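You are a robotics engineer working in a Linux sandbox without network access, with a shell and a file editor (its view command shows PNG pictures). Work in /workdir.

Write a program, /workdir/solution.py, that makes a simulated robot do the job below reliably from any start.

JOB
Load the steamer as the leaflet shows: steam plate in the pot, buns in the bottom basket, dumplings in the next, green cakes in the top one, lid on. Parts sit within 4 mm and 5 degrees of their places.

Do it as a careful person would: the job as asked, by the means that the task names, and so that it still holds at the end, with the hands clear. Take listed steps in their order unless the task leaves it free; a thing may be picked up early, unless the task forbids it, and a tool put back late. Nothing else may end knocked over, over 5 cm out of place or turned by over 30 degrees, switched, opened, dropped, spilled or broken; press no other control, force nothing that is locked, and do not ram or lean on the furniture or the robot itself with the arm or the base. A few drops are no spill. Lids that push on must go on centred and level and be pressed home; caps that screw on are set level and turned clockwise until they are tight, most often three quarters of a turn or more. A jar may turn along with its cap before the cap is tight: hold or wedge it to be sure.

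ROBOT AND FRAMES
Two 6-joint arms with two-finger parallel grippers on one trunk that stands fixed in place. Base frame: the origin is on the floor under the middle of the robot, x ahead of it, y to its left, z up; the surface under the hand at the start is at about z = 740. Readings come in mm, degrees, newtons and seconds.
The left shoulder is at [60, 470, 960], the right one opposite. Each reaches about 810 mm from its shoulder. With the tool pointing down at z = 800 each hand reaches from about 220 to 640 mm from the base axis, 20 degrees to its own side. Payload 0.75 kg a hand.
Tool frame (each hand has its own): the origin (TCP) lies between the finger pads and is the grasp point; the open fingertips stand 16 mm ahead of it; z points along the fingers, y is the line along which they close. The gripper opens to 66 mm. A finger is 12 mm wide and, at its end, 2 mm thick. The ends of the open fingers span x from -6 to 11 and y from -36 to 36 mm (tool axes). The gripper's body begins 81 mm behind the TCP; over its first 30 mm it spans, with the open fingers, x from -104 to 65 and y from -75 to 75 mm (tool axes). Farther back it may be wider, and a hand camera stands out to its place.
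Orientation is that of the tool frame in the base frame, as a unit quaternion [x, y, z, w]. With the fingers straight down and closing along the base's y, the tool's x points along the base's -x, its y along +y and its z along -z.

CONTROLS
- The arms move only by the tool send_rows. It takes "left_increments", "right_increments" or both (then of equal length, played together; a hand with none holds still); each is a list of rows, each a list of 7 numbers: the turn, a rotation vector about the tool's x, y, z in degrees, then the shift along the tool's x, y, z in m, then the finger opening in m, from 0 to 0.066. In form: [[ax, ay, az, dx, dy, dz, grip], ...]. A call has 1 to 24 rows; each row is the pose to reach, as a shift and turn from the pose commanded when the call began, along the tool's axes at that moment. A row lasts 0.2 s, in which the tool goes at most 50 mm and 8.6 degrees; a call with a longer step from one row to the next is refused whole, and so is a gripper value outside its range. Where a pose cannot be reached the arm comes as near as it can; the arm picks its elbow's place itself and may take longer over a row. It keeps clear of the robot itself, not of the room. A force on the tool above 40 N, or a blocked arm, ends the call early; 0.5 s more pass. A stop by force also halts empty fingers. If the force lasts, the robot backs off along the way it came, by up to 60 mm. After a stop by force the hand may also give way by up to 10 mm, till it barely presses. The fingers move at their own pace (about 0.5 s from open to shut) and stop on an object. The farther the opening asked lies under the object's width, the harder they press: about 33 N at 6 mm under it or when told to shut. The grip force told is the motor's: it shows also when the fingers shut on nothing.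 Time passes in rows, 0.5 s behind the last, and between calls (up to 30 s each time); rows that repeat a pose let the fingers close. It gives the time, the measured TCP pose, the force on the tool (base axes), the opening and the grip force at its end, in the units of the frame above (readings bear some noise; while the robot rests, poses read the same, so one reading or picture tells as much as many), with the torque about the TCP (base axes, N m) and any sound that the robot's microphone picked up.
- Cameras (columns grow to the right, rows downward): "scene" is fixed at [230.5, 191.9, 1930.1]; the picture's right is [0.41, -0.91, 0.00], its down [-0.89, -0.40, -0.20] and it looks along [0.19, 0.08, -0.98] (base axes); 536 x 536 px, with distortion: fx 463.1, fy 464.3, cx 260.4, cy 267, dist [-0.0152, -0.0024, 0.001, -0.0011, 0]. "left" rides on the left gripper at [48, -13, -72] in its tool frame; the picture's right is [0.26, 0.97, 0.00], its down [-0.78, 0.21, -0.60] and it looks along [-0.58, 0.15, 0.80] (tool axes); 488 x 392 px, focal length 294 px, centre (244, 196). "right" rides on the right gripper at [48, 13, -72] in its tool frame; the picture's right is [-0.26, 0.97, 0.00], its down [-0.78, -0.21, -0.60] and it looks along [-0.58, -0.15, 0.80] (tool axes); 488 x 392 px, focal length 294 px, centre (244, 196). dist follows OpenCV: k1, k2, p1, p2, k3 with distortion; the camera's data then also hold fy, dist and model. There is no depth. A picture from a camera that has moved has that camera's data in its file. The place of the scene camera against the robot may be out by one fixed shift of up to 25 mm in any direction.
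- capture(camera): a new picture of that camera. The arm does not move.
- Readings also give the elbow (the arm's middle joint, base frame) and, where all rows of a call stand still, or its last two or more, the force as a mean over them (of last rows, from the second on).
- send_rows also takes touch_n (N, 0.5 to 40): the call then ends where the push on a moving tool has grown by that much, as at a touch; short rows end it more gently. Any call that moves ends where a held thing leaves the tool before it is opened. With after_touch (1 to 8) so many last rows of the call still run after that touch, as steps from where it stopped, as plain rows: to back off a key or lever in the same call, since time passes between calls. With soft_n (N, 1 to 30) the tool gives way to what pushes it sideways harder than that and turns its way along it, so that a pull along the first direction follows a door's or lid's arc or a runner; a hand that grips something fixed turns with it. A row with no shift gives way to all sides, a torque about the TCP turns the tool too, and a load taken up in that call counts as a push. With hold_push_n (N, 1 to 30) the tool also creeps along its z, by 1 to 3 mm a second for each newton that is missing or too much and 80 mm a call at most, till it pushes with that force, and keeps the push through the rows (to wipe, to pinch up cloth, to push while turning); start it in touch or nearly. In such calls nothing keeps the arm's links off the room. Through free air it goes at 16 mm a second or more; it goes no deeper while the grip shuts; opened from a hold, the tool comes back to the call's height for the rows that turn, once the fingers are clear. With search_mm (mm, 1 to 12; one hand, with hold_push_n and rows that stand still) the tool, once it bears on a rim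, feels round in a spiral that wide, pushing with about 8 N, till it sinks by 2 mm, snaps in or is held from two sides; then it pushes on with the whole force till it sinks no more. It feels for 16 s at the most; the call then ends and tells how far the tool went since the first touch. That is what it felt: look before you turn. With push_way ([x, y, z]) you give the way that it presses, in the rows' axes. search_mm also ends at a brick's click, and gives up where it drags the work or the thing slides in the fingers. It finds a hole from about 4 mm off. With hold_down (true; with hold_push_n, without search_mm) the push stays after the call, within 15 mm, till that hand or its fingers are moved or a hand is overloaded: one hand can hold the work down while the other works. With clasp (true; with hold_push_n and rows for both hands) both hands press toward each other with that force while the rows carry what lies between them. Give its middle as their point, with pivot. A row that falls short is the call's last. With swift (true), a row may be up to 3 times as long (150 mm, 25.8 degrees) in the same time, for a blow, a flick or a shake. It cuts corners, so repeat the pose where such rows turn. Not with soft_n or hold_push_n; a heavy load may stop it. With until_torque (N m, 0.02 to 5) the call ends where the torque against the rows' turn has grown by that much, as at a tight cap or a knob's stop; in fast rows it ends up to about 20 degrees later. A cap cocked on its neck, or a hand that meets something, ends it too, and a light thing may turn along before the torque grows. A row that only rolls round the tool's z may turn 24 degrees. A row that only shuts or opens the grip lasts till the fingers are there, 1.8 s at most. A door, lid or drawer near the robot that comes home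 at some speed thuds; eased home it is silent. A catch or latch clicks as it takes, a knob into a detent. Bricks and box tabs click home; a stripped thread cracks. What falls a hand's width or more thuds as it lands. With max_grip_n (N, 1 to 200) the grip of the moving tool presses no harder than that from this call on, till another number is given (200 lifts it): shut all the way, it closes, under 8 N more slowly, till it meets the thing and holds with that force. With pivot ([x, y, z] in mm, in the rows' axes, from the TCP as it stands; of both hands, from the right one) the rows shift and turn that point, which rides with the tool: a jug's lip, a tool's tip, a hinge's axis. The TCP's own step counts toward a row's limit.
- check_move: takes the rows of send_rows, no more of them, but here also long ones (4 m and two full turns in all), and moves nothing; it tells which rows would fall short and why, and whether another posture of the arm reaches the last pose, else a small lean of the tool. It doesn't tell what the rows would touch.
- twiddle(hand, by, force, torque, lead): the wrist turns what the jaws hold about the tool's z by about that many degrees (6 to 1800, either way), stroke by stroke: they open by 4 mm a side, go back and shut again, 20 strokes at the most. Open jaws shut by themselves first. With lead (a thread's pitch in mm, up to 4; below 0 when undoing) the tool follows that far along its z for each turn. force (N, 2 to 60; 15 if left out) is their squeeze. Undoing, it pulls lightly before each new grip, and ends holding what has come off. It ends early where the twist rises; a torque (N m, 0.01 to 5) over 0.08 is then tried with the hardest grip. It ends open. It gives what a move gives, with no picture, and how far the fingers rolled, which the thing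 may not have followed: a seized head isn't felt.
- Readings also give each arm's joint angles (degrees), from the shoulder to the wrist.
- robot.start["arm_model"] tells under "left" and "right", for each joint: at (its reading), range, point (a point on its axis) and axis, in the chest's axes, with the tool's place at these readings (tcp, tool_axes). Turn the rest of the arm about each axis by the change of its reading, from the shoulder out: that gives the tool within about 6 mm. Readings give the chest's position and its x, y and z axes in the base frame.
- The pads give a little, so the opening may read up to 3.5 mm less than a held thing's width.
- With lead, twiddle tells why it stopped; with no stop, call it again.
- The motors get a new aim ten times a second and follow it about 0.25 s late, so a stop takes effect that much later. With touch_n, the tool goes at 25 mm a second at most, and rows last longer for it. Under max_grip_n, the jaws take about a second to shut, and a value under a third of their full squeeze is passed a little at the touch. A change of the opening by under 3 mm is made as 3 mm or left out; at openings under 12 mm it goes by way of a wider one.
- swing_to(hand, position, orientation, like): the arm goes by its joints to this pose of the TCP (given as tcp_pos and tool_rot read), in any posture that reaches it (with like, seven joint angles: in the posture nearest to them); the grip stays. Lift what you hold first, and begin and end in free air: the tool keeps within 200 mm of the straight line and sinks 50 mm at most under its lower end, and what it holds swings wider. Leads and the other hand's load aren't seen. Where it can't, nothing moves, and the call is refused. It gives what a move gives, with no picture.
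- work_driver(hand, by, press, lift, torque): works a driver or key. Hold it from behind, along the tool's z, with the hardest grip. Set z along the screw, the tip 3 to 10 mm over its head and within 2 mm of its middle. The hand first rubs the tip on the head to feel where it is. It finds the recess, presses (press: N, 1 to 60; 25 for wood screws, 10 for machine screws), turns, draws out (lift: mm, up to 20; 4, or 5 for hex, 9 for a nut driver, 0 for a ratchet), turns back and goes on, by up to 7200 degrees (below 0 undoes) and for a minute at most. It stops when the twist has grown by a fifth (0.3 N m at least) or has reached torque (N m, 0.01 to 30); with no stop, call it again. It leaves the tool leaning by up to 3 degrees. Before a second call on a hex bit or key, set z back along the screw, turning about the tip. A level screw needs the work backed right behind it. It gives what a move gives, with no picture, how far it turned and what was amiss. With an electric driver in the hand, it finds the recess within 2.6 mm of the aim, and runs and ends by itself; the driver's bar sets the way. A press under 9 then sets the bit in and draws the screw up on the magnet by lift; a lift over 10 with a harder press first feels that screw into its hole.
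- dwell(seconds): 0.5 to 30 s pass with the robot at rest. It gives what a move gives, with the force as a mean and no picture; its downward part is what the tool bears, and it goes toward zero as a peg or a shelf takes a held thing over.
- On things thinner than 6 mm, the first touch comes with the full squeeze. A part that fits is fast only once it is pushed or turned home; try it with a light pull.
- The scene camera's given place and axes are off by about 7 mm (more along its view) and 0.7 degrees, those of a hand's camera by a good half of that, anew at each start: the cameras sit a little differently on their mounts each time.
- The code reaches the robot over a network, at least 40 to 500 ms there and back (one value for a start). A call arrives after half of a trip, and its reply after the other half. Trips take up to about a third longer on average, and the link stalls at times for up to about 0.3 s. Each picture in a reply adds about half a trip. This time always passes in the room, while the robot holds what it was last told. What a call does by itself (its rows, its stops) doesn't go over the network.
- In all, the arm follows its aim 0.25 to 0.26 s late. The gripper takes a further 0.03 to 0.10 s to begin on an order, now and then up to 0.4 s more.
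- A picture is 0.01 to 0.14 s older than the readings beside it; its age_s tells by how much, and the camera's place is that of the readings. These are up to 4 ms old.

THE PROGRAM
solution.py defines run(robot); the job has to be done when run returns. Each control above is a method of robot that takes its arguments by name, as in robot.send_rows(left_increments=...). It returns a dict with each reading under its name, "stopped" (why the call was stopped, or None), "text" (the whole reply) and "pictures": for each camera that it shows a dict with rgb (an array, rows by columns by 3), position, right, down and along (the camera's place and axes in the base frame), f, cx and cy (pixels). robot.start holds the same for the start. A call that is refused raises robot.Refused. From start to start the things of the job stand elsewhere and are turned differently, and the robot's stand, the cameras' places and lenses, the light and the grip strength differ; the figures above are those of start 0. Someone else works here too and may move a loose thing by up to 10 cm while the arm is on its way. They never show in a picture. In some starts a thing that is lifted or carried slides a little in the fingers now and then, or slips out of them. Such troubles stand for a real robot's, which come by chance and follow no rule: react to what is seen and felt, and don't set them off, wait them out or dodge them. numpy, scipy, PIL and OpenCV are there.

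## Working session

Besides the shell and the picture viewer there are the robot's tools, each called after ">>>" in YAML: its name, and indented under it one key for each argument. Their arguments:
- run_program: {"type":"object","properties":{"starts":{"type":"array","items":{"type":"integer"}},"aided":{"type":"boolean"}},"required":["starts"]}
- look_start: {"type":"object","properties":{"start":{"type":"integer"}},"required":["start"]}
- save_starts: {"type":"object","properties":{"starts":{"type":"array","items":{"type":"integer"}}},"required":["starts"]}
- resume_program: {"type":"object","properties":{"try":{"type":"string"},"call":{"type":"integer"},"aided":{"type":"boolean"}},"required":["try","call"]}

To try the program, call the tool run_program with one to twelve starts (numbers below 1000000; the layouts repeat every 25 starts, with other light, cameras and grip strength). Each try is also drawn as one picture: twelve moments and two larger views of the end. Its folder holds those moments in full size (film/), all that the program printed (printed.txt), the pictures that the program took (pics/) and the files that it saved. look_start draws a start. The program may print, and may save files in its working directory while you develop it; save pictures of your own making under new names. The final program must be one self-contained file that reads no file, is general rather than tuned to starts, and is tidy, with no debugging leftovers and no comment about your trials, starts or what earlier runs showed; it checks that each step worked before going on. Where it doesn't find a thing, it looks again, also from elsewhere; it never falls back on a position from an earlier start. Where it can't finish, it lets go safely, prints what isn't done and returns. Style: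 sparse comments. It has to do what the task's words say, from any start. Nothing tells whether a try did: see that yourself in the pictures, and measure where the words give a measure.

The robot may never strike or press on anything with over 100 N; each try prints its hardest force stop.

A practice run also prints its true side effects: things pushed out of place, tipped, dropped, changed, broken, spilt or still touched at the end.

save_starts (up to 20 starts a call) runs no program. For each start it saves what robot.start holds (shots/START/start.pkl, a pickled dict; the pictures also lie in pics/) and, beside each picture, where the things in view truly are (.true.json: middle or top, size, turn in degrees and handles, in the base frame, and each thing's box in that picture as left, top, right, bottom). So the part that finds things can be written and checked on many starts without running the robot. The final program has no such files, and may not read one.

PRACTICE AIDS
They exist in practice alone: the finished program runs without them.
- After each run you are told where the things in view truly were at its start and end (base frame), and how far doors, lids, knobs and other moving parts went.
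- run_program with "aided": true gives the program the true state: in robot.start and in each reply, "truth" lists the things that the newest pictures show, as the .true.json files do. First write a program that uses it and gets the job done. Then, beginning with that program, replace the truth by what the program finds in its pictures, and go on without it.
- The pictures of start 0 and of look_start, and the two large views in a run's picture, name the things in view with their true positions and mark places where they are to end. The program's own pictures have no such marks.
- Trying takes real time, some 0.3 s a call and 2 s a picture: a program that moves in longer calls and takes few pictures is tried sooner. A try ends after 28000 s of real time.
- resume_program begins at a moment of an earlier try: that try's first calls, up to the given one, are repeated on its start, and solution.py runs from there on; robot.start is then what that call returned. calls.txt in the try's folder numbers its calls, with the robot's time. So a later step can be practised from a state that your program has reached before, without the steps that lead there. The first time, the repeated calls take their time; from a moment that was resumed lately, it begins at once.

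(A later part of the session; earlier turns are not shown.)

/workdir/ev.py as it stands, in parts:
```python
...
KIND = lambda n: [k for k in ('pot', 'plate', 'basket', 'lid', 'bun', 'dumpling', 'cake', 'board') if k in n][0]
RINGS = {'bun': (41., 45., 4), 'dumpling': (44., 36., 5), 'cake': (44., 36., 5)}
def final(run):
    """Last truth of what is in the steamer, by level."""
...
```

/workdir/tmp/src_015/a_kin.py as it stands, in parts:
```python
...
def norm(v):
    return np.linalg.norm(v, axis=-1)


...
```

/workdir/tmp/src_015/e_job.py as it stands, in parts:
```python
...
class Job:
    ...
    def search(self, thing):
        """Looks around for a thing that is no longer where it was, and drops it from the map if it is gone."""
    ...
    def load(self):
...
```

```bash
cd /workdir; python3 ev.py runs/015_start{2,8,5,10,14,23} runs/014_*; for s in 2 8 5 10 14 23; do echo == $s; grep SEATED runs/015_start$s/notes.txt | cut -c1-120; done; python3 tmp/bask.py runs/015_start{2,8,5,10,14,23}
```

```text
015_start2 | plate -2,0 t0 | b0 -1,0 t0 y1 | b1 -2,0 t0 y-3 | b2 -3,1 t0 y2 | lid MISSING
      bun: 1.7 2.4 2.5 2.4 | dumpling: 1.9 1.9 1.8 2.3 1.5 | cake: 2.8 1.5 2.0 2.6
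015_start8 | plate 2,1 t0 | b0 1,2 t0 y2 | b1 2,1 t0 y3 | b2 0,1 t0 y2 | lid MISSING
      bun: 1.3 1.1 2.1 1.3 | dumpling: 1.2 1.7 1.9 1.2 1.7 | cake: 2.9 1.8 1.7
015_start5 | plate 1,-1 t0 | b0 0,1 t0 y0 | b1 -2,1 t0 y0 | b2 -3,1 t0 y1 | lid MISSING
      bun: 2.3 1.2 1.6 0.8 | dumpling: 2.2 2.5 0.9 1.9 1.0 | cake: 1.7 3.4
015_start10 | plate 1,0 t0 | b0 2,-1 t0 y1 | b1 4,-2 t0 y0 | b2 3,7 t4 y-8 | lid MISSING
      bun: 1.2 2.1 3.1 1.8 | dumpling: 0.2 1.2 0.5 2.4 2.3 | cake: 2.5/t3 10.2/t3 4.7/t3
015_start14 | plate 0,0 t0 | b0 0,0 t0 y0 | b1 0,0 t0 y-1 | b2 MISSING | lid MISSING
      bun: 0.6 0.6 0.6 0.7
015_start23 | plate 1,-1 t0 | b0 2,-1 t0 y1 | b1 2,1 t0 y2 | b2 MISSING | lid MISSING
      bun: 0.8 1.4 0.8 1.4 | bun: 2.3/t4
014_start0 | plate 0,-1 t0 | b0 0,0 t0 y2 | b1 -1,0 t0 y0 | b2 0,-1 t0 y1 | lid MISSING
      bun: 0.7 1.5 0.7 2.0 | dumpling: 1.4 1.2 0.6 1.1 2.1 | cake: 1.6 0.8 0.5 0.1
014_start1 | plate 0,-1 t0 | b0 -1,1 t0 y1 | b1 -3,1 t0 y2 | b2 -1,0 t0 y3 | lid MISSING
      bun: 2.8 1.5 2.4 0.9 | dumpling: 3.2 3.3 2.3 2.8 0.2 | cake: 2.3 0.5
014_start14 | plate 1,-1 t0 | b0 -1,0 t0 y5 | b1 -2,2 t0 y2 | b2 -2,0 t0 y4 | lid MISSING
      bun: 2.4 2.0 1.4 0.9 | dumpling: 2.0 0.5 2.3 1.3 2.0 | cake: 2.3 1.5
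014_start17 | plate 2,0 t0 | b0 -2,1 t0 y-1 | b1 0,2 t0 y5 | b2 1,3 t3 y3 | lid MISSING
      bun: 2.7 3.3 4.4 2.6 | bun: 3.3/t8
014_start20 | plate -60,31 t0 | b0 MISSING | b1 MISSING | b2 MISSING | lid MISSING
      
014_start3 | plate 1,0 t0 | b0 -2,2 t0 y0 | b1 -2,3 t0 y4 | b2 -1,3 t0 y0 | lid MISSING
      bun: 4.8 0.7 5.1 1.6 | dumpling: 2.8 1.3 1.4 1.8 3.3 | dumpling: 1.5/t2
== 2
143 SEATED plate [-1.4  0.1  0.1] pot [-1.4  0.1] 0.54 0.00
172 SEATED basket [0.6 0.6 1.2] pot [0.6 0.6] 0.54 2.50
375 SEATED basket [-0.5  1.   0.5] pot [-0.5  1. ] 0.40 2.50
568 SEATED basket [-1.2  1.9  0.3] pot [-1.2  1.9] 0.32 2.50
816 SEATED lid [-0.7 -0.4 -0.7] pot [-1.4  0.7] 0.72 0.00
== 8
192 SEATED plate [2.3 0.2 0.1] pot [2.3 0.2] 0.36 0.00
221 SEATED basket [ 0.2 -0.7  1.1] pot [ 0.2 -0.7] 0.31 2.00
417 SEATED basket [ 0.1 -0.7  0.7] pot [ 0.1 -0.7] 0.22 3.00
444 SEATED basket [0.8 0.3 0.8] pot [0.8 0.3] 0.42 4.00
472 SEATED basket [ 0.2 -0.5  1.2] pot [ 0.2 -0.5] 0.42 2.50
665 SEATED basket [ 2.1 -1.8  0.3] pot [ 2.1 -1.8] 0.43 4.00
697 SEATED basket [-0.   0.6  0.3] pot [-0.   0.6] 0.29 1.00
1126 SEATED lid [ 0.7 -0.9 -0.8] pot [ 0.7 -0.9] 0.39 0.00
== 5
170 SEATED plate [ 0.3 -0.3  0.1] pot [ 0.3 -0.3] 0.23 0.00
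202 SEATED basket [ 0.8 -1.6  1.2] pot [ 0.8 -1.6] 0.21 0.50
473 SEATED basket [ 0.8 -2.   0.2] pot [ 1.  -1.2] 0.22 1.50
685 SEATED basket [-1.5  0.2  0.6] pot [-1.2  1. ] 0.23 0.50
942 SEATED basket [-0.7 -1.2  0.2] pot [-1.1 -0.9] 0.42 1.00
1328 SEATED lid [ 0.3 -0.3 -0. ] pot [-5.2  1.4] 0.24 0.00
1359 SEATED lid [ 0.7 -0.2  1.2] pot [-4.8  1.5] 1.26 0.00
1386 SEATED lid [ 1.1 -0.5 -0.3] pot [-4.4  1.2] 0.24 0.00
1414 SEATED lid [0.9 0.2 0.3] pot [-4.6  1.8] 0.23 0.00
1443 SEATED lid [ 0.4  0.2 -0. ] pot [-5.1  1.9] 0.27 0.00
1474 SEATED lid [-0.8  0.2  0.1] pot [-6.4  1.8] 0.26 0.00
1505 SEATED lid [1.  0.4 0.1] pot [-4.5  2. ] 0.29 0.00
1535 SEATED lid [ 0.6 -0.  -0. ] pot [-4.9  1.6] 0.27 0.00
1563 SEATED lid [ 1.3 -0.4  0.4] pot [-4.2  1.2] 0.23 0.00
== 10
211 SEATED plate [0.6 0.9 0.2] pot [0.6 0.9] 0.15 0.00
244 SEATED basket [0.  0.7 1.5] pot [0.  0.7] 0.60 3.00
272 SEATED basket [-0.4  0.4  1.8] pot [-0.4  0.4] 0.56 4.00
301 SEATED basket [ 0.  -0.5  1.9] pot [ 0.  -0.5] 0.66 2.00
444 SEATED basket [-0.7 -0.5  0. ] pot [-0.7 -0.1] 0.64 3.50
476 SEATED basket [-0.6 -0.3  0.5] pot [-0.6  0.1] 0.71 2.50
680 SEATED basket [ 0.9 -0.1  0.7] pot [ 0.9 -0.1] 0.86 1.00
== 14
147 SEATED plate [ 0.2 -0.1  0.2] pot [ 0.2 -0.1] 0.30 0.00
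202 SEATED basket [0.2 0.3 0.7] pot [0.2 0.3] 0.33 0.50
== 23
209 SEATED plate [-0.2 -0.4  0. ] pot [-0.2 -0.4] 0.31 0.00
250 SEATED basket [-1.3 -2.   1. ] pot [-1.3 -2. ] 0.14 3.50
440 SEATED basket [ 1.3 -0.2  1.3] pot [ 1.3 -0.2] 0.33 1.50
== runs/015_start2 []
151 lean  0 s1 w11.0 inhand yaw   2   3 | hover  2 -1  85 t2 y 1 | down -1  0  69 t1 y 1 | open -1  0  68 t0 y 1 | end -1  0  68 t0 y 1 | meas 2.50
346 lean  0 s0 w10.7 inhand yaw  -3  -2 | hover  0  0 130 t2 y-3 | down -2  0 114 t1 y-3 | open -2  0 113 t0 y-3 | end -2  0 113 t0 y-3 | meas 2.50
544 lean  0 s1 w9.90 inhand yaw   2   3 | hover -5  1 175 t2 y 2 | down -3  1 160 t2 y 1 | open -3  1 158 t0 y 2 | end -3  1 158 t0 y 2 | meas 2.50
== runs/015_start8 []
199 lean  0 s0 w10.1 inhand yaw   1   1 | hover  4 -1  89 t2 y 2 | down  1  0  68 t0 y 2 | open  0  0  68 t0 y 2 | end  0  0  68 t0 y 2 | meas 2.00
394 lean  0 s0 w10.4 inhand yaw   3   1 | hover  2  0 133 t2 y 3 | down  1  1 113 t0 y 3 | open  1  1 113 t0 y 3 | end  1  1 113 t0 y 3 | meas 3.00
424 lean  0 s1 w10.1 inhand yaw  -3  -4 | hover  2  2 125 t1 y-4 | down  1  1 114 t0 y-4 | open  1  1 113 t0 y-4 | end  1  1 113 t0 y-4 | meas 4.00
451 lean  0 s1 w10.1 inhand yaw   1   2 | hover  2  1 131 t1 y 3 | down  1  1 115 t1 y 3 | open  1  0 113 t0 y 3 | end  1  0 113 t0 y 3 | meas 2.50
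640 lean  0 s1 w10.1 inhand yaw  -4  -6 | hover  2  0 178 t2 y-4 | down  3  0 160 t1 y-4 | open  2 -1 158 t0 y-4 | end  2 -1 158 t0 y-4 | meas 4.00
673 lean  0 s1 w10.1 inhand yaw   1   0 | hover  0  2 177 t1 y 1 | down  1  2 159 t1 y 1 | open  1  2 158 t0 y 1 | end  1  2 158 t0 y 1 | meas 1.00
== runs/015_start5 []
178 lean  0 s0 w9.70 inhand yaw  -0  -0 | hover  4 -2  88 t1 y 1 | down  2 -1  69 t1 y 1 | open  2 -1  68 t0 y 1 | end  2 -1  68 t0 y 1 | meas 0.50
452 lean  0 s0 w9.70 inhand yaw  -2  -4 | hover  2 -1 136 t6 y-1 | down  1  0 119 t4 y-1 | open  2 -2 113 t0 y-2 | end  2 -2 113 t0 y-2 | meas 1.50
663 lean  0 s0 w9.70 inhand yaw  -0  -0 | hover  3  0 135 t1 y-1 | down  1  0 114 t1 y-1 | open  0  0 113 t0 y-1 | end  0  0 113 t0 y-1 | meas 0.50
917 lean  0 s1 w9.70 inhand yaw   0  -2 | hover  1 -2 175 t1 y 0 | down  1 -2 160 t2 y 0 | open  1 -1 158 t0 y 0 | end  1 -1 158 t0 y 0 | meas 1.00
== runs/015_start10 []
218 lean  0 s0 w9.90 inhand yaw   2   2 | hover  5 -1  89 t1 y 3 | down  2  1  70 t1 y 3 | open  2  0  68 t0 y 3 | end  2  0  68 t0 y 3 | meas 3.00
251 lean  0 s0 w9.90 inhand yaw  -3  -3 | hover  5 -2  82 t1 y-3 | down  2 -1  70 t2 y-3 | open  1  0  68 t0 y-4 | end  1  0  68 t0 y-4 | meas 4.00
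279 lean  0 s0 w9.80 inhand yaw   1   2 | hover  5 -2  82 t1 y 3 | down  2 -2  70 t1 y 2 | open  2 -1  68 t0 y 2 | end  2 -1  68 t0 y 2 | meas 2.00
420 lean  0 s1 w9.80 inhand yaw  -3  -5 | hover  4 -3 128 t1 y-3 | down  2 -3 116 t2 y-3 | open  2 -1 113 t0 y-3 | end  2 -1 113 t0 y-3 | meas 3.50
451 lean  0 s0 w10.6 inhand yaw  -1  -3 | hover  3 -1 130 t1 y-2 | down  2 -1 115 t1 y-2 | open  2 -1 113 t0 y-2 | end  2 -1 113 t0 y-2 | meas 2.50
657 lean  0 s0 w10.9 inhand yaw   0  -1 | hover  3 -1 178 t1 y 1 | down  4 -1 160 t1 y 1 | open  3 -1 158 t0 y 1 | end  3 -1 158 t0 y 1 | meas 1.00
== runs/015_start14 []
154 lean  0 s0 w11.0 inhand yaw   0   2 | hover  2 -1  83 t3 y 0 | down  0  0  72 t2 y 1 | open  0  0  68 t0 y 0 | end  0  0  68 t0 y 0 | meas 0.50
== runs/015_start23 []
216 lean  0 s0 w10.0 inhand yaw  -3  -3 | hover  2 -4  86 t4 y-4 | down -1 -2  68 t0 y-4 | open -1 -2  68 t0 y-4 | end -1 -2  68 t0 y-4 | meas 3.50
416 lean  0 s1 w10.0 inhand yaw   0   2 | hover  4 -2  88 t2 y 1 | down  1  0  70 t0 y 1 | open  2 -1  68 t0 y 1 | end  2 -1  68 t0 y 1 | meas 1.50
```

```bash
cd /workdir; cat > tmp/bask2.py <<'E'
import sys,re,pickle,numpy as np
rows=[]
for run in sys.argv[1:]:
    log=pickle.load(open(run+'/log.pkl','rb')); L=open(run+'/notes.txt').read().split('\n')
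    on=False
    for l in L:
        w=l.split()
        if len(w)<2: continue
        if w[1]=='TRANSFER': on=w[2:4]==['left','basket']; ev={}
        if not on: continue
        vec=lambda: np.array(re.search(r'\[(.*?)\]',l)[1].split(),float)
        if w[1]=='grasped': ev['g']=int(w[0])-1; ev['res']=vec()
        if w[1]=='plan': g=int(w[5]); 
        if w[1]=='load': ev.setdefault('l',[]).append(int(w[0])-1); ev.setdefault('x',[]).append(vec())
        if w[1]=='down':
            def T(i):
                e=log[i][2]; j=max(k for k in range(i+1) if 'left_tcp_pos' in log[k][2]); tcp=np.array(log[j][2]['left_tcp_pos'])
                b=[t for t in e.get('truth') or [] if 'basket' in t['name']]
                if not b: return np.nan
                t=min(b,key=lambda t:np.linalg.norm((t['centre']-tcp)*[1,1,3]))
                x,y,z,w_=log[j][2]['left_tool_rot']; hd=np.degrees(np.arctan2(-2*(x*y-z*w_),1-2*(x*x+z*z)))
                return t['yaw']-hd
            y=[(T(i)-T(ev['g']-2)+90)%180-90 for i in ev['l']]
            print(run[5:],ev['g'],'lean',g//2*6-18,'s',g%2,'res',ev['res'],'yaw',np.round(y,1),'dx',[float(x[0]) for x in ev['x']]); on=False
E
python3 tmp/bask2.py runs/015_start{2,8,5,10,14,23,13,16,17,3} | awk '!seen[$1]++ || seen[$1]<7'
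```

```text
015_start2 151 lean 0 s 1 res [ 0.1  0.9 -2.7] yaw [2.  3.2 2.9 3. ] dx [1.9, 1.8, 3.6, 3.9]
015_start2 346 lean 0 s 0 res [-0.5  0.2 -0.4] yaw [-3.1 -3.1 -1.5 -1.6] dx [3.5, 3.4, 2.3, 3.4]
015_start2 544 lean 0 s 1 res [ 0.6 -0.3  0.3] yaw [2.  3.1 3.3 3.3] dx [2.4, 2.7, 0.3, -0.1]
015_start8 199 lean 0 s 0 res [-0.8  0.7 -1.9] yaw [1.  0.5 0.6 0.9] dx [-3.9, -3.8, -2.7, -2.8]
015_start8 394 lean 0 s 0 res [ 0.7 -1.8  0.8] yaw [3.2 2.6 0.2 0.8] dx [-3.9, -4.9, -4.2, -4.1]
015_start8 424 lean 0 s 1 res [-0.1  0.8 -0.6] yaw [-3.3 -3.6 -3.9 -3.5] dx [-2.5, -3.8, -3.0, -5.5]
015_start8 451 lean 0 s 1 res [-0.5 -0.4 -2.3] yaw [1.3 1.9 0.9 1.6] dx [1.2, 1.1, 1.6, 2.3]
015_start8 640 lean 0 s 1 res [ 1.3 -2.4  3.5] yaw [-4.1 -4.2 -5.3 -5.6] dx [-4.9, -5.5, -2.1, -2.2]
015_start8 673 lean 0 s 1 res [ 0.2 -0.   0.5] yaw [1.  0.4 0.1 0.5] dx [0.7, 1.3, 1.9, 2.0]
015_start5 178 lean 0 s 0 res [-0.5 -0.1 -2.7] yaw [-0.  -0.2 -0.6 -0. ] dx [-1.2, -0.9, 0.2, 0.1]
015_start5 452 lean 0 s 0 res [-0.3  0.2 -0.3] yaw [-2.1 -2.2 -4.  -3.7] dx [1.1, 1.2, 0.9, 0.6]
015_start5 480 lean 0 s 0 res [ 0.5  0.8 -1.1] yaw [1.  0.7 0.1 0.4] dx [-1.2, -1.2, -1.6, -1.4]
015_start5 663 lean 0 s 0 res [-0.6 -0.1  0.2] yaw [-0.1 -0.6 -0.7 -0.3] dx [-1.1, -0.9, -0.5, -0.4]
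015_start5 917 lean 0 s 1 res [ 0.  -0.1  0.2] yaw [ 0.  -0.4 -2.2 -1.8] dx [-0.7, -1.5, 2.9, 2.9]
015_start10 218 lean 0 s 0 res [ 2.7 -2.8  2.4] yaw [2.2 2.1 1.8 2.2] dx [-2.2, -2.3, -3.3, -3.4]
015_start10 251 lean 0 s 0 res [ 1.3 -0.9 -1. ] yaw [-3.1 -3.1 -3.7 -3.2] dx [4.0, 3.8, 3.4, 4.5]
015_start10 279 lean 0 s 0 res [ 1.8 -0.4 -0.8] yaw [1.4 2.1 1.8 2.5] dx [-0.5, -1.9, -1.6, -1.8]
015_start10 420 lean 0 s 1 res [-2.  -2.1 -0.1] yaw [-3.1 -2.8 -5.  -5.3] dx [-4.9, -2.5, 1.2, -0.8]
015_start10 451 lean 0 s 0 res [0.4 0.8 0.9] yaw [-1.2 -2.7 -2.4 -2.9] dx [0.7, 1.5, 0.6, 1.9]
015_start10 657 lean 0 s 0 res [ 0.8 -2.7  0.4] yaw [ 0.   0.  -1.7 -0.7] dx [-1.0, -1.0, -2.0, -1.6]
015_start14 154 lean 0 s 0 res [-0.4 -1.4 -0.4] yaw [0.2 1.3 1.2 1.8] dx [-0.5, -1.0, 0.8, 0.5]
015_start14 317 lean 0 s 0 res [-0.1  0.8 -0.4] yaw [-0.  -0.1  0.2  0.1] dx [0.5, 0.2, 0.0, 0.5]
015_start23 216 lean 0 s 0 res [ 2.3 -1.6  5.7] yaw [-3.1 -3.2 -3.6 -3.3] dx [-2.2, -2.2, -2.3, 1.3]
015_start23 257 lean 0 s 1 res [-1.7 -0.7 -0.5] yaw [2.  1.9 2.1 2.4] dx [0.9, 1.9, 1.8, 1.2]
015_start23 416 lean 0 s 1 res [-2.  -1.2 -2. ] yaw [0.3 1.3 1.6 1.6] dx [-0.8, 0.4, -0.5, 0.2]
015_start23 560 lean 0 s 0 res [ 0.5 -4.6  3.2] yaw [0.  0.2 1.3 1.9] dx [-0.3, -0.6, -2.6, -2.2]
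015_start13 178 lean 0 s 0 res [ 2.9 -2.1  0.1] yaw [ 0.2 -0.8 -0.6 -0.7] dx [-0.3, 0.3, 3.4, 2.6]
015_start16 238 lean 0 s 0 res [-0.6 -0.1 -2.5] yaw [-1.9 -1.9 -2.  -1.5] dx [1.8, 1.5, 2.5, 3.2]
015_start17 195 lean 0 s 0 res [ 0.  -0.2 -0.2] yaw [-2.  -2.1 -2.  -2. ] dx [2.4, 2.6, 2.3, 2.0]
015_start3 189 lean 0 s 1 res [ 0.2  0.2 -1.9] yaw [1.  1.  1.1 0.9] dx [-1.1, -0.1, -0.3, -0.8]
```

```bash
cd /workdir; python3 tmp/food.py runs/015_start{10,5,8,2}; grep -h SLIDE -A3 runs/015_start{10,5,16,17,3,8,13,23}/notes.txt | grep SLIDE
```

```text
== runs/015_start10
301 bun   lean 30 put  4 | load -0.3 -1.0 >  0.1 -0.9 | base  0.3  0.3 | down  0.9 -0.6  1.8 | err  0.3  0.9
326 bun   lean 30 put 30 | load -0.4 -0.9 > -0.1 -0.4 | base  0.9 -0.1 | down  1.6 -1.3  0.7 | err  1.5  0.2
353 bun   lean -6 put 23 | load  0.6  0.5 > -0.5 -0.1 | base -0.4 -0.5 | down -0.4 -1.7  2.0 | err -0.5 -0.1
381 bun   lean  6 put 24 | load  0.2  0.4 > -0.8 -0.6 | base  0.4  2.0 | down  0.7  1.9  0.3 | err  1.8  2.9
476 dum   lean 36 put  4 | load -0.0 -0.4 >  0.5  0.0 | base  0.2 -0.1 | down  0.7  0.0 -1.5 | err  0.4  0.0
506 dum   lean 36 put 15 | load -1.1 -0.6 > -1.3 -0.8 | base  0.1 -0.1 | down -1.2 -0.9 -0.1 | err -1.0 -0.5
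532 dum   lean 36 put 22 | load -1.8 -1.6 > -2.2 -1.4 | base  0.7 -0.4 | down  1.5 -1.2  2.4 | err  1.8 -0.4
561 dum   lean 36 put 26 | load  0.0  0.3 >  1.1 -0.6 | base  0.7 -0.3 | down -0.6 -0.6 -0.2 | err -0.7  1.1
610 dum   lean  6 put 23 | load  0.2  0.0 > -0.2  0.1 | base  0.6 -0.3 | down  0.7 -0.4  1.3 | err  1.9 -0.1
680 cak   lean 42 put  6 | load -0.0  0.4 >  0.5  0.2 | base -0.6  0.1 | down -1.6  0.1  1.7 | err -1.3  1.8
726 cak   lean 36 put 27 | load -0.3 -0.1 >  0.6  0.1 | base -0.1 -0.5 | down -0.1 -1.7  1.5 | err  2.2 -2.8
753 cak R lean 36 put 20 | load  0.8  0.5 >  0.6  0.3 | base -0.2  0.3 | down -0.4 -1.8  2.5 | err  0.5 -2.4
880 cak   lean 36 put 19 | load  0.3  0.5 >  0.9  0.6 | base -0.3 -0.2 | down -1.2  1.2  1.3 | err  1.2  1.7
908 cak R lean 36 put 36 | load  0.8  0.7 >  0.5  0.6 | base  0.1 -0.3 | down  0.1 -2.4  5.4 | err  2.8 -2.7
932 cak R lean 36 put 20 | load -0.2  0.1 > -0.3 -0.1 | base -1.0 -1.1 | down -2.5 -1.8  0.3 | err -1.1 -1.0
978 cak   lean 24 put 51 | load -0.8 -0.2 > -0.3 -0.3 | base -1.3 -2.5 | down -2.4 -3.9  0.8 | err -1.6 -2.5
1005 cak R lean 36 put 20 | load  0.7  0.4 >  0.1 -0.0 | base  2.2  0.3 | down -0.5 -2.0  1.9 | err -0.1 -2.4
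1031 cak R lean 24 put 32 | load  3.4  1.8 >  4.0  2.7 | base  2.2  0.9 | down  1.0  0.1 -0.7 | err  1.1  3.5
1066 cak R lean 36 put 26 | load  0.9  0.5 >  0.6  0.4 | base  0.3  0.9 | down -0.1  0.9  0.1 | err  1.2  2.3
1183 cak   lean 30 put 34 | load -0.3  0.1 > -0.6 -0.2 | base -3.9 -0.7 | down -3.7  0.3  2.0 | err -1.9  5.0
1224 cak R lean 36 put 16 | load  0.3 -0.1 >  0.0 -0.2 | base -1.0 -1.1 | down -1.2 -2.7 -1.5 | err  0.4 -2.2
1249 cak   lean 42 put 62 | load -0.0 -0.0 >  0.0  0.1 | base  0.0 -0.7 | down  0.6 -1.0  3.4 | err  0.3 -0.3
1274 cak R lean 30 put 44 | load  0.0 -0.2 >  2.5  1.1 | base  3.0  0.6 | down  3.0  1.9  4.3 | err  3.0  0.5
1303 cak R lean 30 put 13 | load  0.1  0.0 > -0.1  0.1 | base -2.2 -1.3 | down -1.5 -3.0 -0.0 | err -1.7 -2.8
1359 cak   lean 42 put 74 | load -0.4 -0.4 >  0.3  0.2 | base -3.0  0.5 | down -5.9 -0.5  4.4 | err -5.3  3.2
== runs/015_start5
202 bun   lean 30 put  3 | load  0.7 -0.3 > -1.0 -0.1 | base  0.3  0.7 | down  1.1  0.8  2.0 | err  1.2  1.2
228 bun   lean 30 put 11 | load -0.4 -0.2 > -1.1 -0.5 | base  0.4 -0.8 | down  0.5 -1.2  0.8 | err  0.2 -1.5
273 bun   lean  0 put 32 | load -0.2  0.2 >  2.2  1.0 | base -0.2 -0.2 | down -0.7 -1.6  2.9 | err -0.7 -1.1
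297 bun R lean  0 put 17 | load -0.1  0.1 > -0.1  0.2 | base  0.1  2.6 | down  1.0  4.4 -0.2 | err  1.0  5.4
323 bun   lean  0 put 25 | load -0.4 -0.2 > -2.2 -0.8 | base  0.9  3.6 | down  1.1  3.3  0.8 | err  2.0  3.6
366 bun R lean  0 put 15 | load -0.3  0.1 > -0.3  0.1 | base -0.5  0.1 | down  0.2 -0.3 -0.3 | err  0.2  0.5
411 bun   lean 24 put 21 | load  0.2 -0.8 >  0.2 -0.8 | base  0.1  0.6 | down  0.5 -0.8 -0.8 | err  0.2 -1.1
685 dum   lean 30 put  2 | load -0.3 -0.6 > -0.0 -0.5 | base  0.2  0.7 | down  0.3  0.8 -0.1 | err  1.5 -0.3
710 dum   lean 36 put  9 | load -0.6 -0.2 > -0.1 -0.4 | base  0.0 -0.3 | down -0.2 -0.3 -1.2 | err -0.9  0.2
737 dum R lean 36 put 10 | load -0.7  0.1 >  0.1  0.2 | base -0.1  0.2 | down -1.8  1.1 -1.6 | err -2.8  0.9
782 dum   lean 36 put 20 | load -1.3 -0.5 > -0.3 -0.3 | base  0.1 -0.4 | down -0.2 -0.6 -0.5 | err -0.4 -1.4
829 dum   lean 36 put 23 | load -1.3 -0.6 > -1.0 -0.8 | base  0.5 -0.7 | down  0.8 -0.8 -0.9 | err  1.1  0.0
876 dum   lean  0 put 17 | load -0.2 -0.6 > -0.3 -0.6 | base  1.0 -0.1 | down  0.6  0.1 -0.7 | err  0.3  0.4
942 cak   lean 36 put  5 | load -0.1 -0.0 >  0.6  0.4 | base -1.4  0.2 | down -0.7  0.2  1.2 | err -0.5 -0.5
987 cak   lean 36 put 19 | load -0.1  0.1 > -0.0 -0.1 | base  1.3 -3.5 | down  1.5 -3.5  1.4 | err  2.7 -3.9
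1016 cak R lean 36 put 24 | load  1.3  0.7 >  1.2  0.8 | base  0.5  1.0 | down  0.1  2.2  1.0 | err  1.1  1.5
1039 cak R lean 36 put 19 | load  0.7  0.5 >  1.5  0.9 | base  0.7 -1.7 | down -0.6 -2.8  1.1 | err -0.3 -4.0
1062 cak R lean 36 put 21 | load  0.3  0.1 >  0.9  0.5 | base -0.8 -0.1 | down -1.7  1.8  0.3 | err  0.6  1.4
1106 cak   lean 42 put 36 | load -0.4  0.0 >  0.2  0.4 | base -0.8 -0.1 | down -1.0  0.7  1.2 | err -1.3  0.8
1153 cak   lean 42 put 30 | load -0.2  0.1 >  0.5  0.3 | base -1.6 -0.3 | down -2.1 -0.2  4.3 | err -0.5  0.4
1210 cak   lean 12 put 29 | load -0.7 -0.3 > -0.7 -0.4 | base -0.1  0.2 | down  0.6 -0.1  2.1 | err  2.1  0.3
1238 cak R lean 12 put 29 | load -0.5 -0.4 > -0.7 -0.5 | base -0.1  1.4 | down -0.5  2.1  1.6 | err -2.2  2.0
== runs/015_start8
221 bun   lean 30 put  4 | load -0.1 -0.4 > -0.6 -0.3 | base  0.2  0.3 | down  0.1  0.8  0.5 | err -0.2  0.1
275 bun   lean 18 put  8 | load  1.5  0.6 >  0.4  0.2 | base  0.6 -0.5 | down  1.8 -1.9  2.3 | err  1.9 -2.4
303 bun R lean 24 put 11 | load -0.3 -0.7 > -0.5 -0.7 | base  0.5 -0.4 | down -3.0  0.9  0.6 | err -1.9  1.0
326 bun   lean -6 put 17 | load  0.3  0.2 > -1.8 -0.7 | base  0.5 -0.7 | down -0.1 -0.1  2.3 | err -0.3 -0.3
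352 bun   lean  6 put 24 | load -0.7 -0.4 >  1.1  0.1 | base  0.1 -1.0 | down -0.0 -1.5  0.5 | err  0.6 -1.4
472 dum   lean 24 put  2 | load -0.1 -0.1 > -0.5  0.1 | base  0.3  0.2 | down -0.5 -0.1 -0.8 | err -0.1  0.0
498 dum   lean 30 put 11 | load -1.3 -0.3 > -1.1 -0.3 | base  0.5 -0.8 | down  0.3 -1.3 -0.3 | err -0.2 -1.8
525 dum   lean 36 put 16 | load -1.0 -0.4 > -0.9 -0.8 | base -0.8  0.9 | down -1.0  0.9 -0.3 | err -0.7  0.0
551 dum   lean 36 put 15 | load -1.4 -0.9 > -0.8 -1.0 | base -0.1 -1.0 | down -2.0 -0.9  0.5 | err -0.7  0.0
598 dum   lean  0 put 18 | load -0.6 -0.5 > -0.9 -0.7 | base  0.2 -0.1 | down -0.1  0.0  0.1 | err  0.5 -0.3
804 cak   lean 30 put  8 | load  1.8 -0.0 >  0.6  0.3 | base -0.1  0.4 | down  0.0  0.2  0.6 | err -1.5 -0.3
868 cak   lean 30 put 11 | load -0.0 -0.1 >  3.5  2.3 | base  0.3  0.3 | down -0.1 -0.8  1.4 | err  1.6 -1.6
916 cak   lean 36 put 27 | load -0.4 -0.4 >  0.2 -0.1 | base -0.5  0.5 | down -1.4  1.4  0.5 | err -0.9  1.1
969 cak R lean 30 put 12 | load  0.3 -0.1 > -0.3 -0.2 | base  0.4 -0.2 | down -0.2  0.0  1.2 | err  1.3 -0.4
1013 cak   lean 12 put 26 | load -0.6 -0.1 >  0.0  0.0 | base -0.0  0.4 | down -0.8  0.9  2.5 | err  0.0 -1.1
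1061 cak   lean  0 put 21 | load -0.2 -0.0 > -0.1 -0.3 | base  0.2 -0.6 | down  0.0 -1.9  2.1 | err -0.1 -1.7
== runs/015_start2
172 bun   lean 30 put  2 | load  0.7  0.6 >  2.0  1.3 | base  0.9  0.7 | down  1.1  0.7  0.2 | err -1.7  2.9
199 bun R lean 36 put  4 | load -0.6 -0.2 > -0.8 -0.4 | base -0.2  0.1 | down -0.2 -1.7  0.9 | err  0.0 -1.0
224 bun   lean-12 put 13 | load -0.0  0.6 > -1.9 -0.4 | base -0.6 -0.4 | down  0.3 -0.7 -0.5 | err -2.3  1.8
252 bun R lean 12 put 14 | load -0.2 -0.5 >  0.3  0.2 | base  0.5 -0.4 | down -0.3 -0.9  0.5 | err -0.9 -1.4
277 bun   lean-12 put 12 | load -0.3  0.2 >  1.3  0.8 | base  0.2 -0.6 | down -1.8  0.5  0.0 | err -2.6  0.6
303 bun   lean 12 put 22 | load  0.2 -0.5 > -1.8 -0.7 | base -0.3 -1.1 | down -1.2 -1.2  1.0 | err -1.3 -0.4
375 dum   lean 24 put  1 | load -0.1 -0.2 >  0.3 -0.3 | base -0.4  0.3 | down -1.3  1.0  0.1 | err -0.9  0.7
398 dum   lean -6 put 11 | load -0.8 -0.3 > -2.2 -0.9 | base -0.2 -0.2 | down -0.1  0.5 -0.0 | err -1.1  1.2
423 dum   lean -6 put 13 | load -0.4 -0.2 > -0.1 -0.3 | base  0.6 -0.6 | down  1.0 -0.7 -1.7 | err  0.3  0.6
451 dum   lean 24 put  7 | load -0.1  0.6 > -1.8 -0.6 | base  0.6 -1.2 | down  0.1 -1.4  1.7 | err -1.2 -1.2
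499 dum   lean -6 put 15 | load -0.6  0.1 >  0.4  0.8 | base  0.2 -0.1 | down  0.8 -0.4 -1.3 | err  0.4 -0.5
568 cak   lean 24 put  2 | load -0.1 -0.8 >  1.5  0.7 | base -0.3  0.3 | down -0.8  0.9 -0.1 | err -0.6  2.1
592 cak   lean 18 put 10 | load -1.5 -0.1 >  1.1  1.2 | base  0.2 -0.7 | down  0.5 -1.7  2.1 | err  0.0 -2.4
639 cak   lean 18 put 15 | load -0.5  0.4 >  0.0  0.1 | base -0.8 -0.5 | down -1.7  0.1  3.3 | err -1.9  1.6
700 cak   lean 18 put 21 | load -1.0  0.3 > -1.4 -0.2 | base  0.3 -1.2 | down  0.2 -1.6  2.9 | err -0.7 -2.1
751 cak   lean  0 put 26 | load -0.0  0.4 >  0.7  0.2 | base  0.5 -0.2 | down  1.1 -1.1  1.0 | err  0.1 -1.3
77 SLIDE [-24.1  34.4   0. ] 641.32 603.29
77 SLIDE [-21.   36.4   0. ] 626.67 592.06
77 SLIDE [-21.   36.4   0. ] 630.79 592.84
77 SLIDE [-21.   36.4   0. ] 629.83 591.68
77 SLIDE [-36.4  21.    0. ] 633.82 591.82
77 SLIDE [-21.   36.4   0. ] 603.67 570.86
77 SLIDE [-38.1  17.7   0. ] 598.33 556.57
77 SLIDE [-21.   36.4   0. ] 605.22 572.78
```

```bash
cd /workdir; cat > tmp/food2.py <<'E'
import sys,re,pickle,numpy as np
from scipy.spatial.transform import Rotation as Rot
np.set_printoptions(precision=2,suppress=True,linewidth=200)
def vec(s): return np.array(s.split(),float)
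rows=[]
for run in sys.argv[1:]:
    log=pickle.load(open(run+'/log.pkl','rb'))
    L=[l for l in open(run+'/notes.txt').read().split('\n') if '   follow' not in l and '   route' not in l]; cur=None
    for i,l in enumerate(L):
        m=re.match(r'(\d+) TRANSFER left (bun|dumpling|cake) \[(.*?)\] \[(.*?)\]',l)
        if m:
            cur=dict(call=m[1],kind=m[2],frm=vec(m[3]),to=vec(m[4]),loads=[],base=np.zeros(3),run=run) if vec(m[4])[2]>800 else None; continue
        if 'TRANSFER' in l or 'failed' in l: cur=None
        if not cur: continue
        w=l.split()
        if w[1]=='load': cur['loads'].append(vec(re.search(r'\[(.*?)\]',l)[1]))
        if w[1]=='base': cur['base']=vec(re.search(r'\[(.*?)\]',l)[1])
        if w[1]=='down':
            cur['down']=vec(re.search(r'\[(.*?)\]',l)[1]); cur['rot']=Rot.from_quat(log[int(w[0])-1][2]['left_tool_rot']).as_matrix()
        if w[1]=='refit' and w[2]==cur['kind'] and 'down' in cur:
            a=re.findall(r'\[(.*?)\]',l)
            if np.linalg.norm((vec(a[0])-cur['to'])[:2])<14:
                cur['err']=vec(a[0])-cur['to']; rows.append(cur); cur=None
rows=[r for r in rows if not ('start10' in r['run'] and int(r['call'])>930)]
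for kind in ('bun','dumpling','cake'):
    R=[r for r in rows if r['kind']==kind]
    X=[];Y=[]
    for r in R:
        for k in (0,1):
            X.append([(r['down']-r['base'])[k],r['base'][k]]+[(r['rot']@l)[k] for l in r['loads'][-4:]]); Y.append(r['err'][k])
    X=np.array(X);Y=np.array(Y); c=np.linalg.lstsq(X,Y,rcond=None)[0]
    print(kind,len(R),'rms err',Y.std().round(2),'coef [arm, base, load0..3]',c,'resid',(Y-X@c).std().round(2),'rms X',X.std(0))
    print('   no base',(Y-X[:,1]).std().round(2),'| no base, no load',(Y-X[:,1]+X[:,5]).std().round(2),*['| load%d only %.2f'%(j,(Y-X[:,1]+X[:,5]-X[:,2+j]).std()) for j in range(4)],'| mean',(Y-X[:,1]+X[:,5]-X[:,2:].mean(1)).std().round(2))
E
python3 tmp/food2.py runs/015_start{10,5,8,2,14,23}; python3 tmp/food2.py runs/014_start{0,1,14,3,17}
```

```text
bun 30 rms err 1.45 coef [arm, base, load0..3] [ 0.71  1.04 -0.24  0.03  0.48  0.14] resid 0.81 rms X [0.88 0.82 0.6  0.65 0.85 0.91]
   no base 1.18 | no base, no load 1.78 | load0 only 1.87 | load1 only 1.87 | load2 only 1.26 | load3 only 1.18 | mean 1.5
dumpling 21 rms err 0.94 coef [arm, base, load0..3] [ 1.03  0.48 -0.4   0.1   0.4   0.23] resid 0.55 rms X [0.61 0.51 0.56 0.6  0.69 0.77]
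   no base 0.9 | no base, no load 1.32 | load0 only 1.35 | load1 only 1.39 | load2 only 0.99 | load3 only 0.90 | mean 1.11
cake 25 rms err 1.68 coef [arm, base, load0..3] [ 1.05  0.84  0.19  0.36  0.75 -1.09] resid 0.93 rms X [0.82 0.79 0.58 0.62 0.7  0.53]
   no base 1.38 | no base, no load 1.39 | load0 only 1.25 | load1 only 1.28 | load2 only 1.33 | load3 only 1.38 | mean 1.25
bun 30 rms err 1.93 coef [arm, base, load0..3] [ 0.8   0.99  0.06  0.09  0.03 -0.21] resid 1.14 rms X [1.63 0.8  1.5  0.74 1.05 1.59]
   no base 1.72 | no base, no load 2.38 | load0 only 2.28 | load1 only 2.44 | load2 only 2.39 | load3 only 1.72 | mean 2.03
dumpling 24 rms err 1.08 coef [arm, base, load0..3] [ 0.82  0.46  0.07 -0.14  0.23 -0.09] resid 0.81 rms X [0.76 0.61 0.96 0.67 0.98 0.82]
   no base 1.03 | no base, no load 1.31 | load0 only 1.51 | load1 only 1.40 | load2 only 1.18 | load3 only 1.03 | mean 1.15
cake 20 rms err 1.56 coef [arm, base, load0..3] [ 0.98  0.85 -0.34  0.36  0.59 -0.77] resid 0.67 rms X [0.71 0.6  1.28 0.85 1.09 1.31]
   no base 1.38 | no base, no load 1.24 | load0 only 1.71 | load1 only 1.37 | load2 only 1.08 | load3 only 1.38 | mean 1.15
```

```bash
cd /workdir; cat > tmp/ev2.py <<'E'
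import sys; sys.path.insert(0,'/workdir')
from ev import *
def vec(s): return np.array(s.split(),float)
for run in sys.argv[1:]:
    parts, levels = final(run); L = open(run+'/notes.txt').read().split('\n')
    for lv,(food,b,p) in sorted(levels.items()):
        kind = list(RINGS)[lv]; r,a0,n = RINGS[kind]
        food=[t for t in food if KIND(t['name'])==kind]
        if len(food)<3: continue
        a=np.radians(p['yaw']+a0+np.arange(n)*360/n); E=np.c_[np.cos(a),np.sin(a)]
        D=[];R=[];T=[]
        for t in food:
            d=np.array(t['centre'][:2])-b['centre'][:2]-r*E; i=np.argmin(np.hypot(*d.T)); D.append(d[i]); R.append(d[i]@E[i]); T.append(d[i]@[-E[i][1],E[i][0]])
        lies=[l for l in L if ' lies '+kind in l]; call=lies[-1].split()[0]; M=np.array([vec(re.search(r'\[(.*?)\]',l)[1])[:2] for l in lies if l.split()[0]==call])
        print(run[5:],kind[:3],len(food),'true shift',np.mean(D,0),'rad %.1f tan %.1f'%(np.mean(R),np.mean(T)),'byaw',(b['yaw']-p['yaw']+90)%180-90,'boff',np.array(b['centre'][:2])-p['centre'][:2],'| meas shift',M.mean(0),np.hypot(*M.T),'true',np.hypot(*np.array(D).T))
E
python3 tmp/ev2.py runs/015_start{2,8,5,10,14,23} runs/014_start{0,1,14,3}; grep -h -A12 'TRANSFER left \(bun\|dumpling\|cake\) \[[ 0-9.]* [89][0-9][0-9]\.' <(cat runs/015_start{2,8,5,10}/notes.txt | grep -v '   follow\|   route') | grep plan | awk '{print $4, $6, $10, $11}' | uniq | tr '\n' ';'
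```

```text
015_start2 bun 4 true shift [-1.2 -1. ] rad 1.4 tan -0.2 byaw 1.0 boff [-1.  0.] | meas shift [-1.1 -0.4] [1.1 1.3 2.5 1.6] true [1.7 2.4 2.5 2.4]
015_start2 dum 5 true shift [-0.4  0. ] rad -0.1 tan -1.7 byaw -3.0 boff [-2.  0.] | meas shift [-0.6 -0. ] [0.4 1.4 0.7 1.9 0.9] true [1.9 1.9 1.8 2.3 1.5]
015_start2 cak 4 true shift [-0.3 -1.6] rad 1.0 tan 0.9 byaw 2.0 boff [-3.  1.] | meas shift [-0.8 -0.3] [2.  2.  2.5 2.2 1.2] true [2.8 1.5 2.  2.6]
015_start8 bun 4 true shift [-0.7  0.2] rad -0.4 tan 0.5 byaw 2.0 boff [1. 2.] | meas shift [-0.2 -0.1] [0.4 1.7 0.4 1.2] true [1.3 1.1 2.1 1.3]
015_start8 dum 5 true shift [-0.2 -0.6] rad 0.3 tan 1.1 byaw 3.0 boff [2. 1.] | meas shift [ 0.2 -0.6] [0.7 2.  0.5 0.6 0.7] true [1.2 1.7 1.9 1.2 1.7]
015_start8 cak 3 true shift [ 1.6 -1.1] rad -0.0 tan 1.7 byaw 2.0 boff [0. 1.] | meas shift [-0.3 -0.5] [1.6 1.6 1.6 0.7 1.4] true [2.9 1.8 1.7]
015_start5 bun 4 true shift [ 1. -1.] rad 0.1 tan -0.5 byaw 0.0 boff [0. 1.] | meas shift [ 1.2 -0.3] [1.3 1.9 1.2 1.9] true [2.3 1.2 1.6 0.8]
015_start5 dum 5 true shift [ 0.4 -0.6] rad -0.9 tan 0.8 byaw 0.0 boff [-2.  1.] | meas shift [ 0.1 -0.2] [0.4 2.2 1.7 1.8 0.4] true [2.2 2.5 0.9 1.9 1. ]
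015_start10 bun 4 true shift [ 1.3 -0.5] rad -0.3 tan 1.2 byaw 1.0 boff [ 2. -1.] | meas shift [ 0.2 -0.7] [0.8 1.  2.2 0. ] true [1.2 2.1 3.1 1.8]
015_start10 dum 5 true shift [ 1.  -0.6] rad -0.2 tan -0.4 byaw 0.0 boff [ 4. -2.] | meas shift [0.7 0.1] [0.8 1.  1.9 1.4 2.4] true [0.2 1.2 0.5 2.4 2.3]
015_start10 cak 3 true shift [-1.3 -4.8] rad -0.9 tan -3.9 byaw -8.0 boff [3. 7.] | meas shift [-2.   2.1] [4.3 4.  1.3 5.7] true [ 2.5 10.2  4.7]
015_start14 bun 4 true shift [0.3 0. ] rad 0.4 tan 0.0 byaw 0.0 boff [0. 0.] | meas shift [0.1 0.2] [0.6 0.6 0.5 0.2] true [0.6 0.6 0.6 0.7]
015_start23 bun 4 true shift [-0.7  0.3] rad 0.3 tan 0.1 byaw 1.0 boff [ 2. -1.] | meas shift [-0.3 -0.3] [0.9 0.4 0.2 1.1] true [0.8 1.4 0.8 1.4]
014_start0 bun 4 true shift [-0.2 -0.2] rad 0.8 tan -0.3 byaw 2.0 boff [0. 0.] | meas shift [0.1 0.4] [1.2 0.8 1.4 0.4] true [0.7 1.5 0.7 2. ]
014_start0 dum 5 true shift [ 0.2 -0.4] rad -0.1 tan -1.1 byaw 0.0 boff [-1.  0.] | meas shift [0.2 0.4] [0.5 1.3 1.5 0.2 0.6] true [1.4 1.2 0.6 1.1 2.1]
014_start0 cak 4 true shift [ 0.  -0.5] rad 0.2 tan -0.6 byaw 1.0 boff [ 0. -1.] | meas shift [ 0.3 -0.6] [0.6 0.7 1.3 1.1 0.4] true [1.6 0.8 0.5 0.1]
014_start1 bun 4 true shift [ 1.  -1.2] rad 0.9 tan 0.7 byaw 1.0 boff [-1.  1.] | meas shift [ 0.4 -0.5] [1.9 0.5 2.4 0.5] true [2.8 1.5 2.4 0.9]
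014_start1 dum 5 true shift [ 1.8 -0.8] rad 0.1 tan 1.2 byaw 2.0 boff [-3.  1.] | meas shift [1.3 0.2] [0.9 1.6 1.5 2.2 1.9] true [3.2 3.3 2.3 2.8 0.2]
014_start14 bun 4 true shift [ 1.  -0.2] rad 0.7 tan 1.0 byaw 5.0 boff [-1.  0.] | meas shift [ 0.8 -0.3] [1.6 1.2 0.5 1. ] true [2.4 2.  1.4 0.9]
014_start14 dum 5 true shift [ 0.4 -1.2] rad -0.1 tan -0.7 byaw 2.0 boff [-2.  2.] | meas shift [ 0.1 -0. ] [0.9 0.4 0.6 0.2 0.1] true [2.  0.5 2.3 1.3 2. ]
014_start3 bun 4 true shift [ 1.5 -2.2] rad -1.4 tan -1.8 byaw 0.0 boff [-2.  2.] | meas shift [ 1.  -0.7] [1.5 1.3 3.  1.6] true [4.8 0.7 5.1 1.6]
014_start3 dum 5 true shift [ 1.8 -0.8] rad -0.4 tan -0.1 byaw 4.0 boff [-2.  3.] | meas shift [0.4 0.1] [1.6 0.4 0.6 1.5 0.4] true [2.8 1.3 1.4 1.8 3.3]
bun 8 6.81 10.55;bun 8 6.36 10.09;bun 4 12.08 24.65;bun 4 11.27 23.98;bun 6 17.14 27.49;bun 6 15.59 26.53;cake 7 18.57 41.73;cake 7 18.38 37.32;cake 7 17.78 42.30;cake 7 17.02 36.42;bun 2 27.17 53.06;bun 2 25.98 52.21;bun 2 30.62 58.35;bun 2 29.31 57.07;bun 5 27.30 28.00;bun 5 28.19 28.89;dumpling 8 22.25 33.45;dumpling 8 21.02 33.15;cake 8 23.21 44.32;cake 8 23.31 44.58;cake 8 25.29 48.43;cake 8 28.43 52.68;cake 8 36.84 60.02;cake 8 28.05 49.86;cake 3 24.83 54.67;cake 4 29.51 58.81;cake 8 20.72 41.93;cake 8 20.87 39.93;cake 9 33.26 61.89;cake 9 32.60 59.86;cake 8 38.21 56.23;cake 11 47.64 131.92;cake 10 36.46 38.80;cake 9 39.27 41.48;cake 8 25.46 47.57;cake 8 28.17 52.09;cake 8 33.63 57.95;cake 8 42.11 67.51;cake 8 20.40 43.34;cake 8 17.53 36.13;cake 6 55.87 112.59;cake 6 55.20 111.92;cake 8 26.41 46.86;cake 8 30.05 53.66;cake 5 30.78 31.79;cake 5 28.15 29.15;cake 8 40.12 57.60;cake 8 44.34 60.31;cake 9 53.02 113.89;cake 7 66.78 138.03;cake 8 30.22 57.20;cake 7 25.46 52.37;cake 8 49.08 51.16;cake 8 64.01 66.10;
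```

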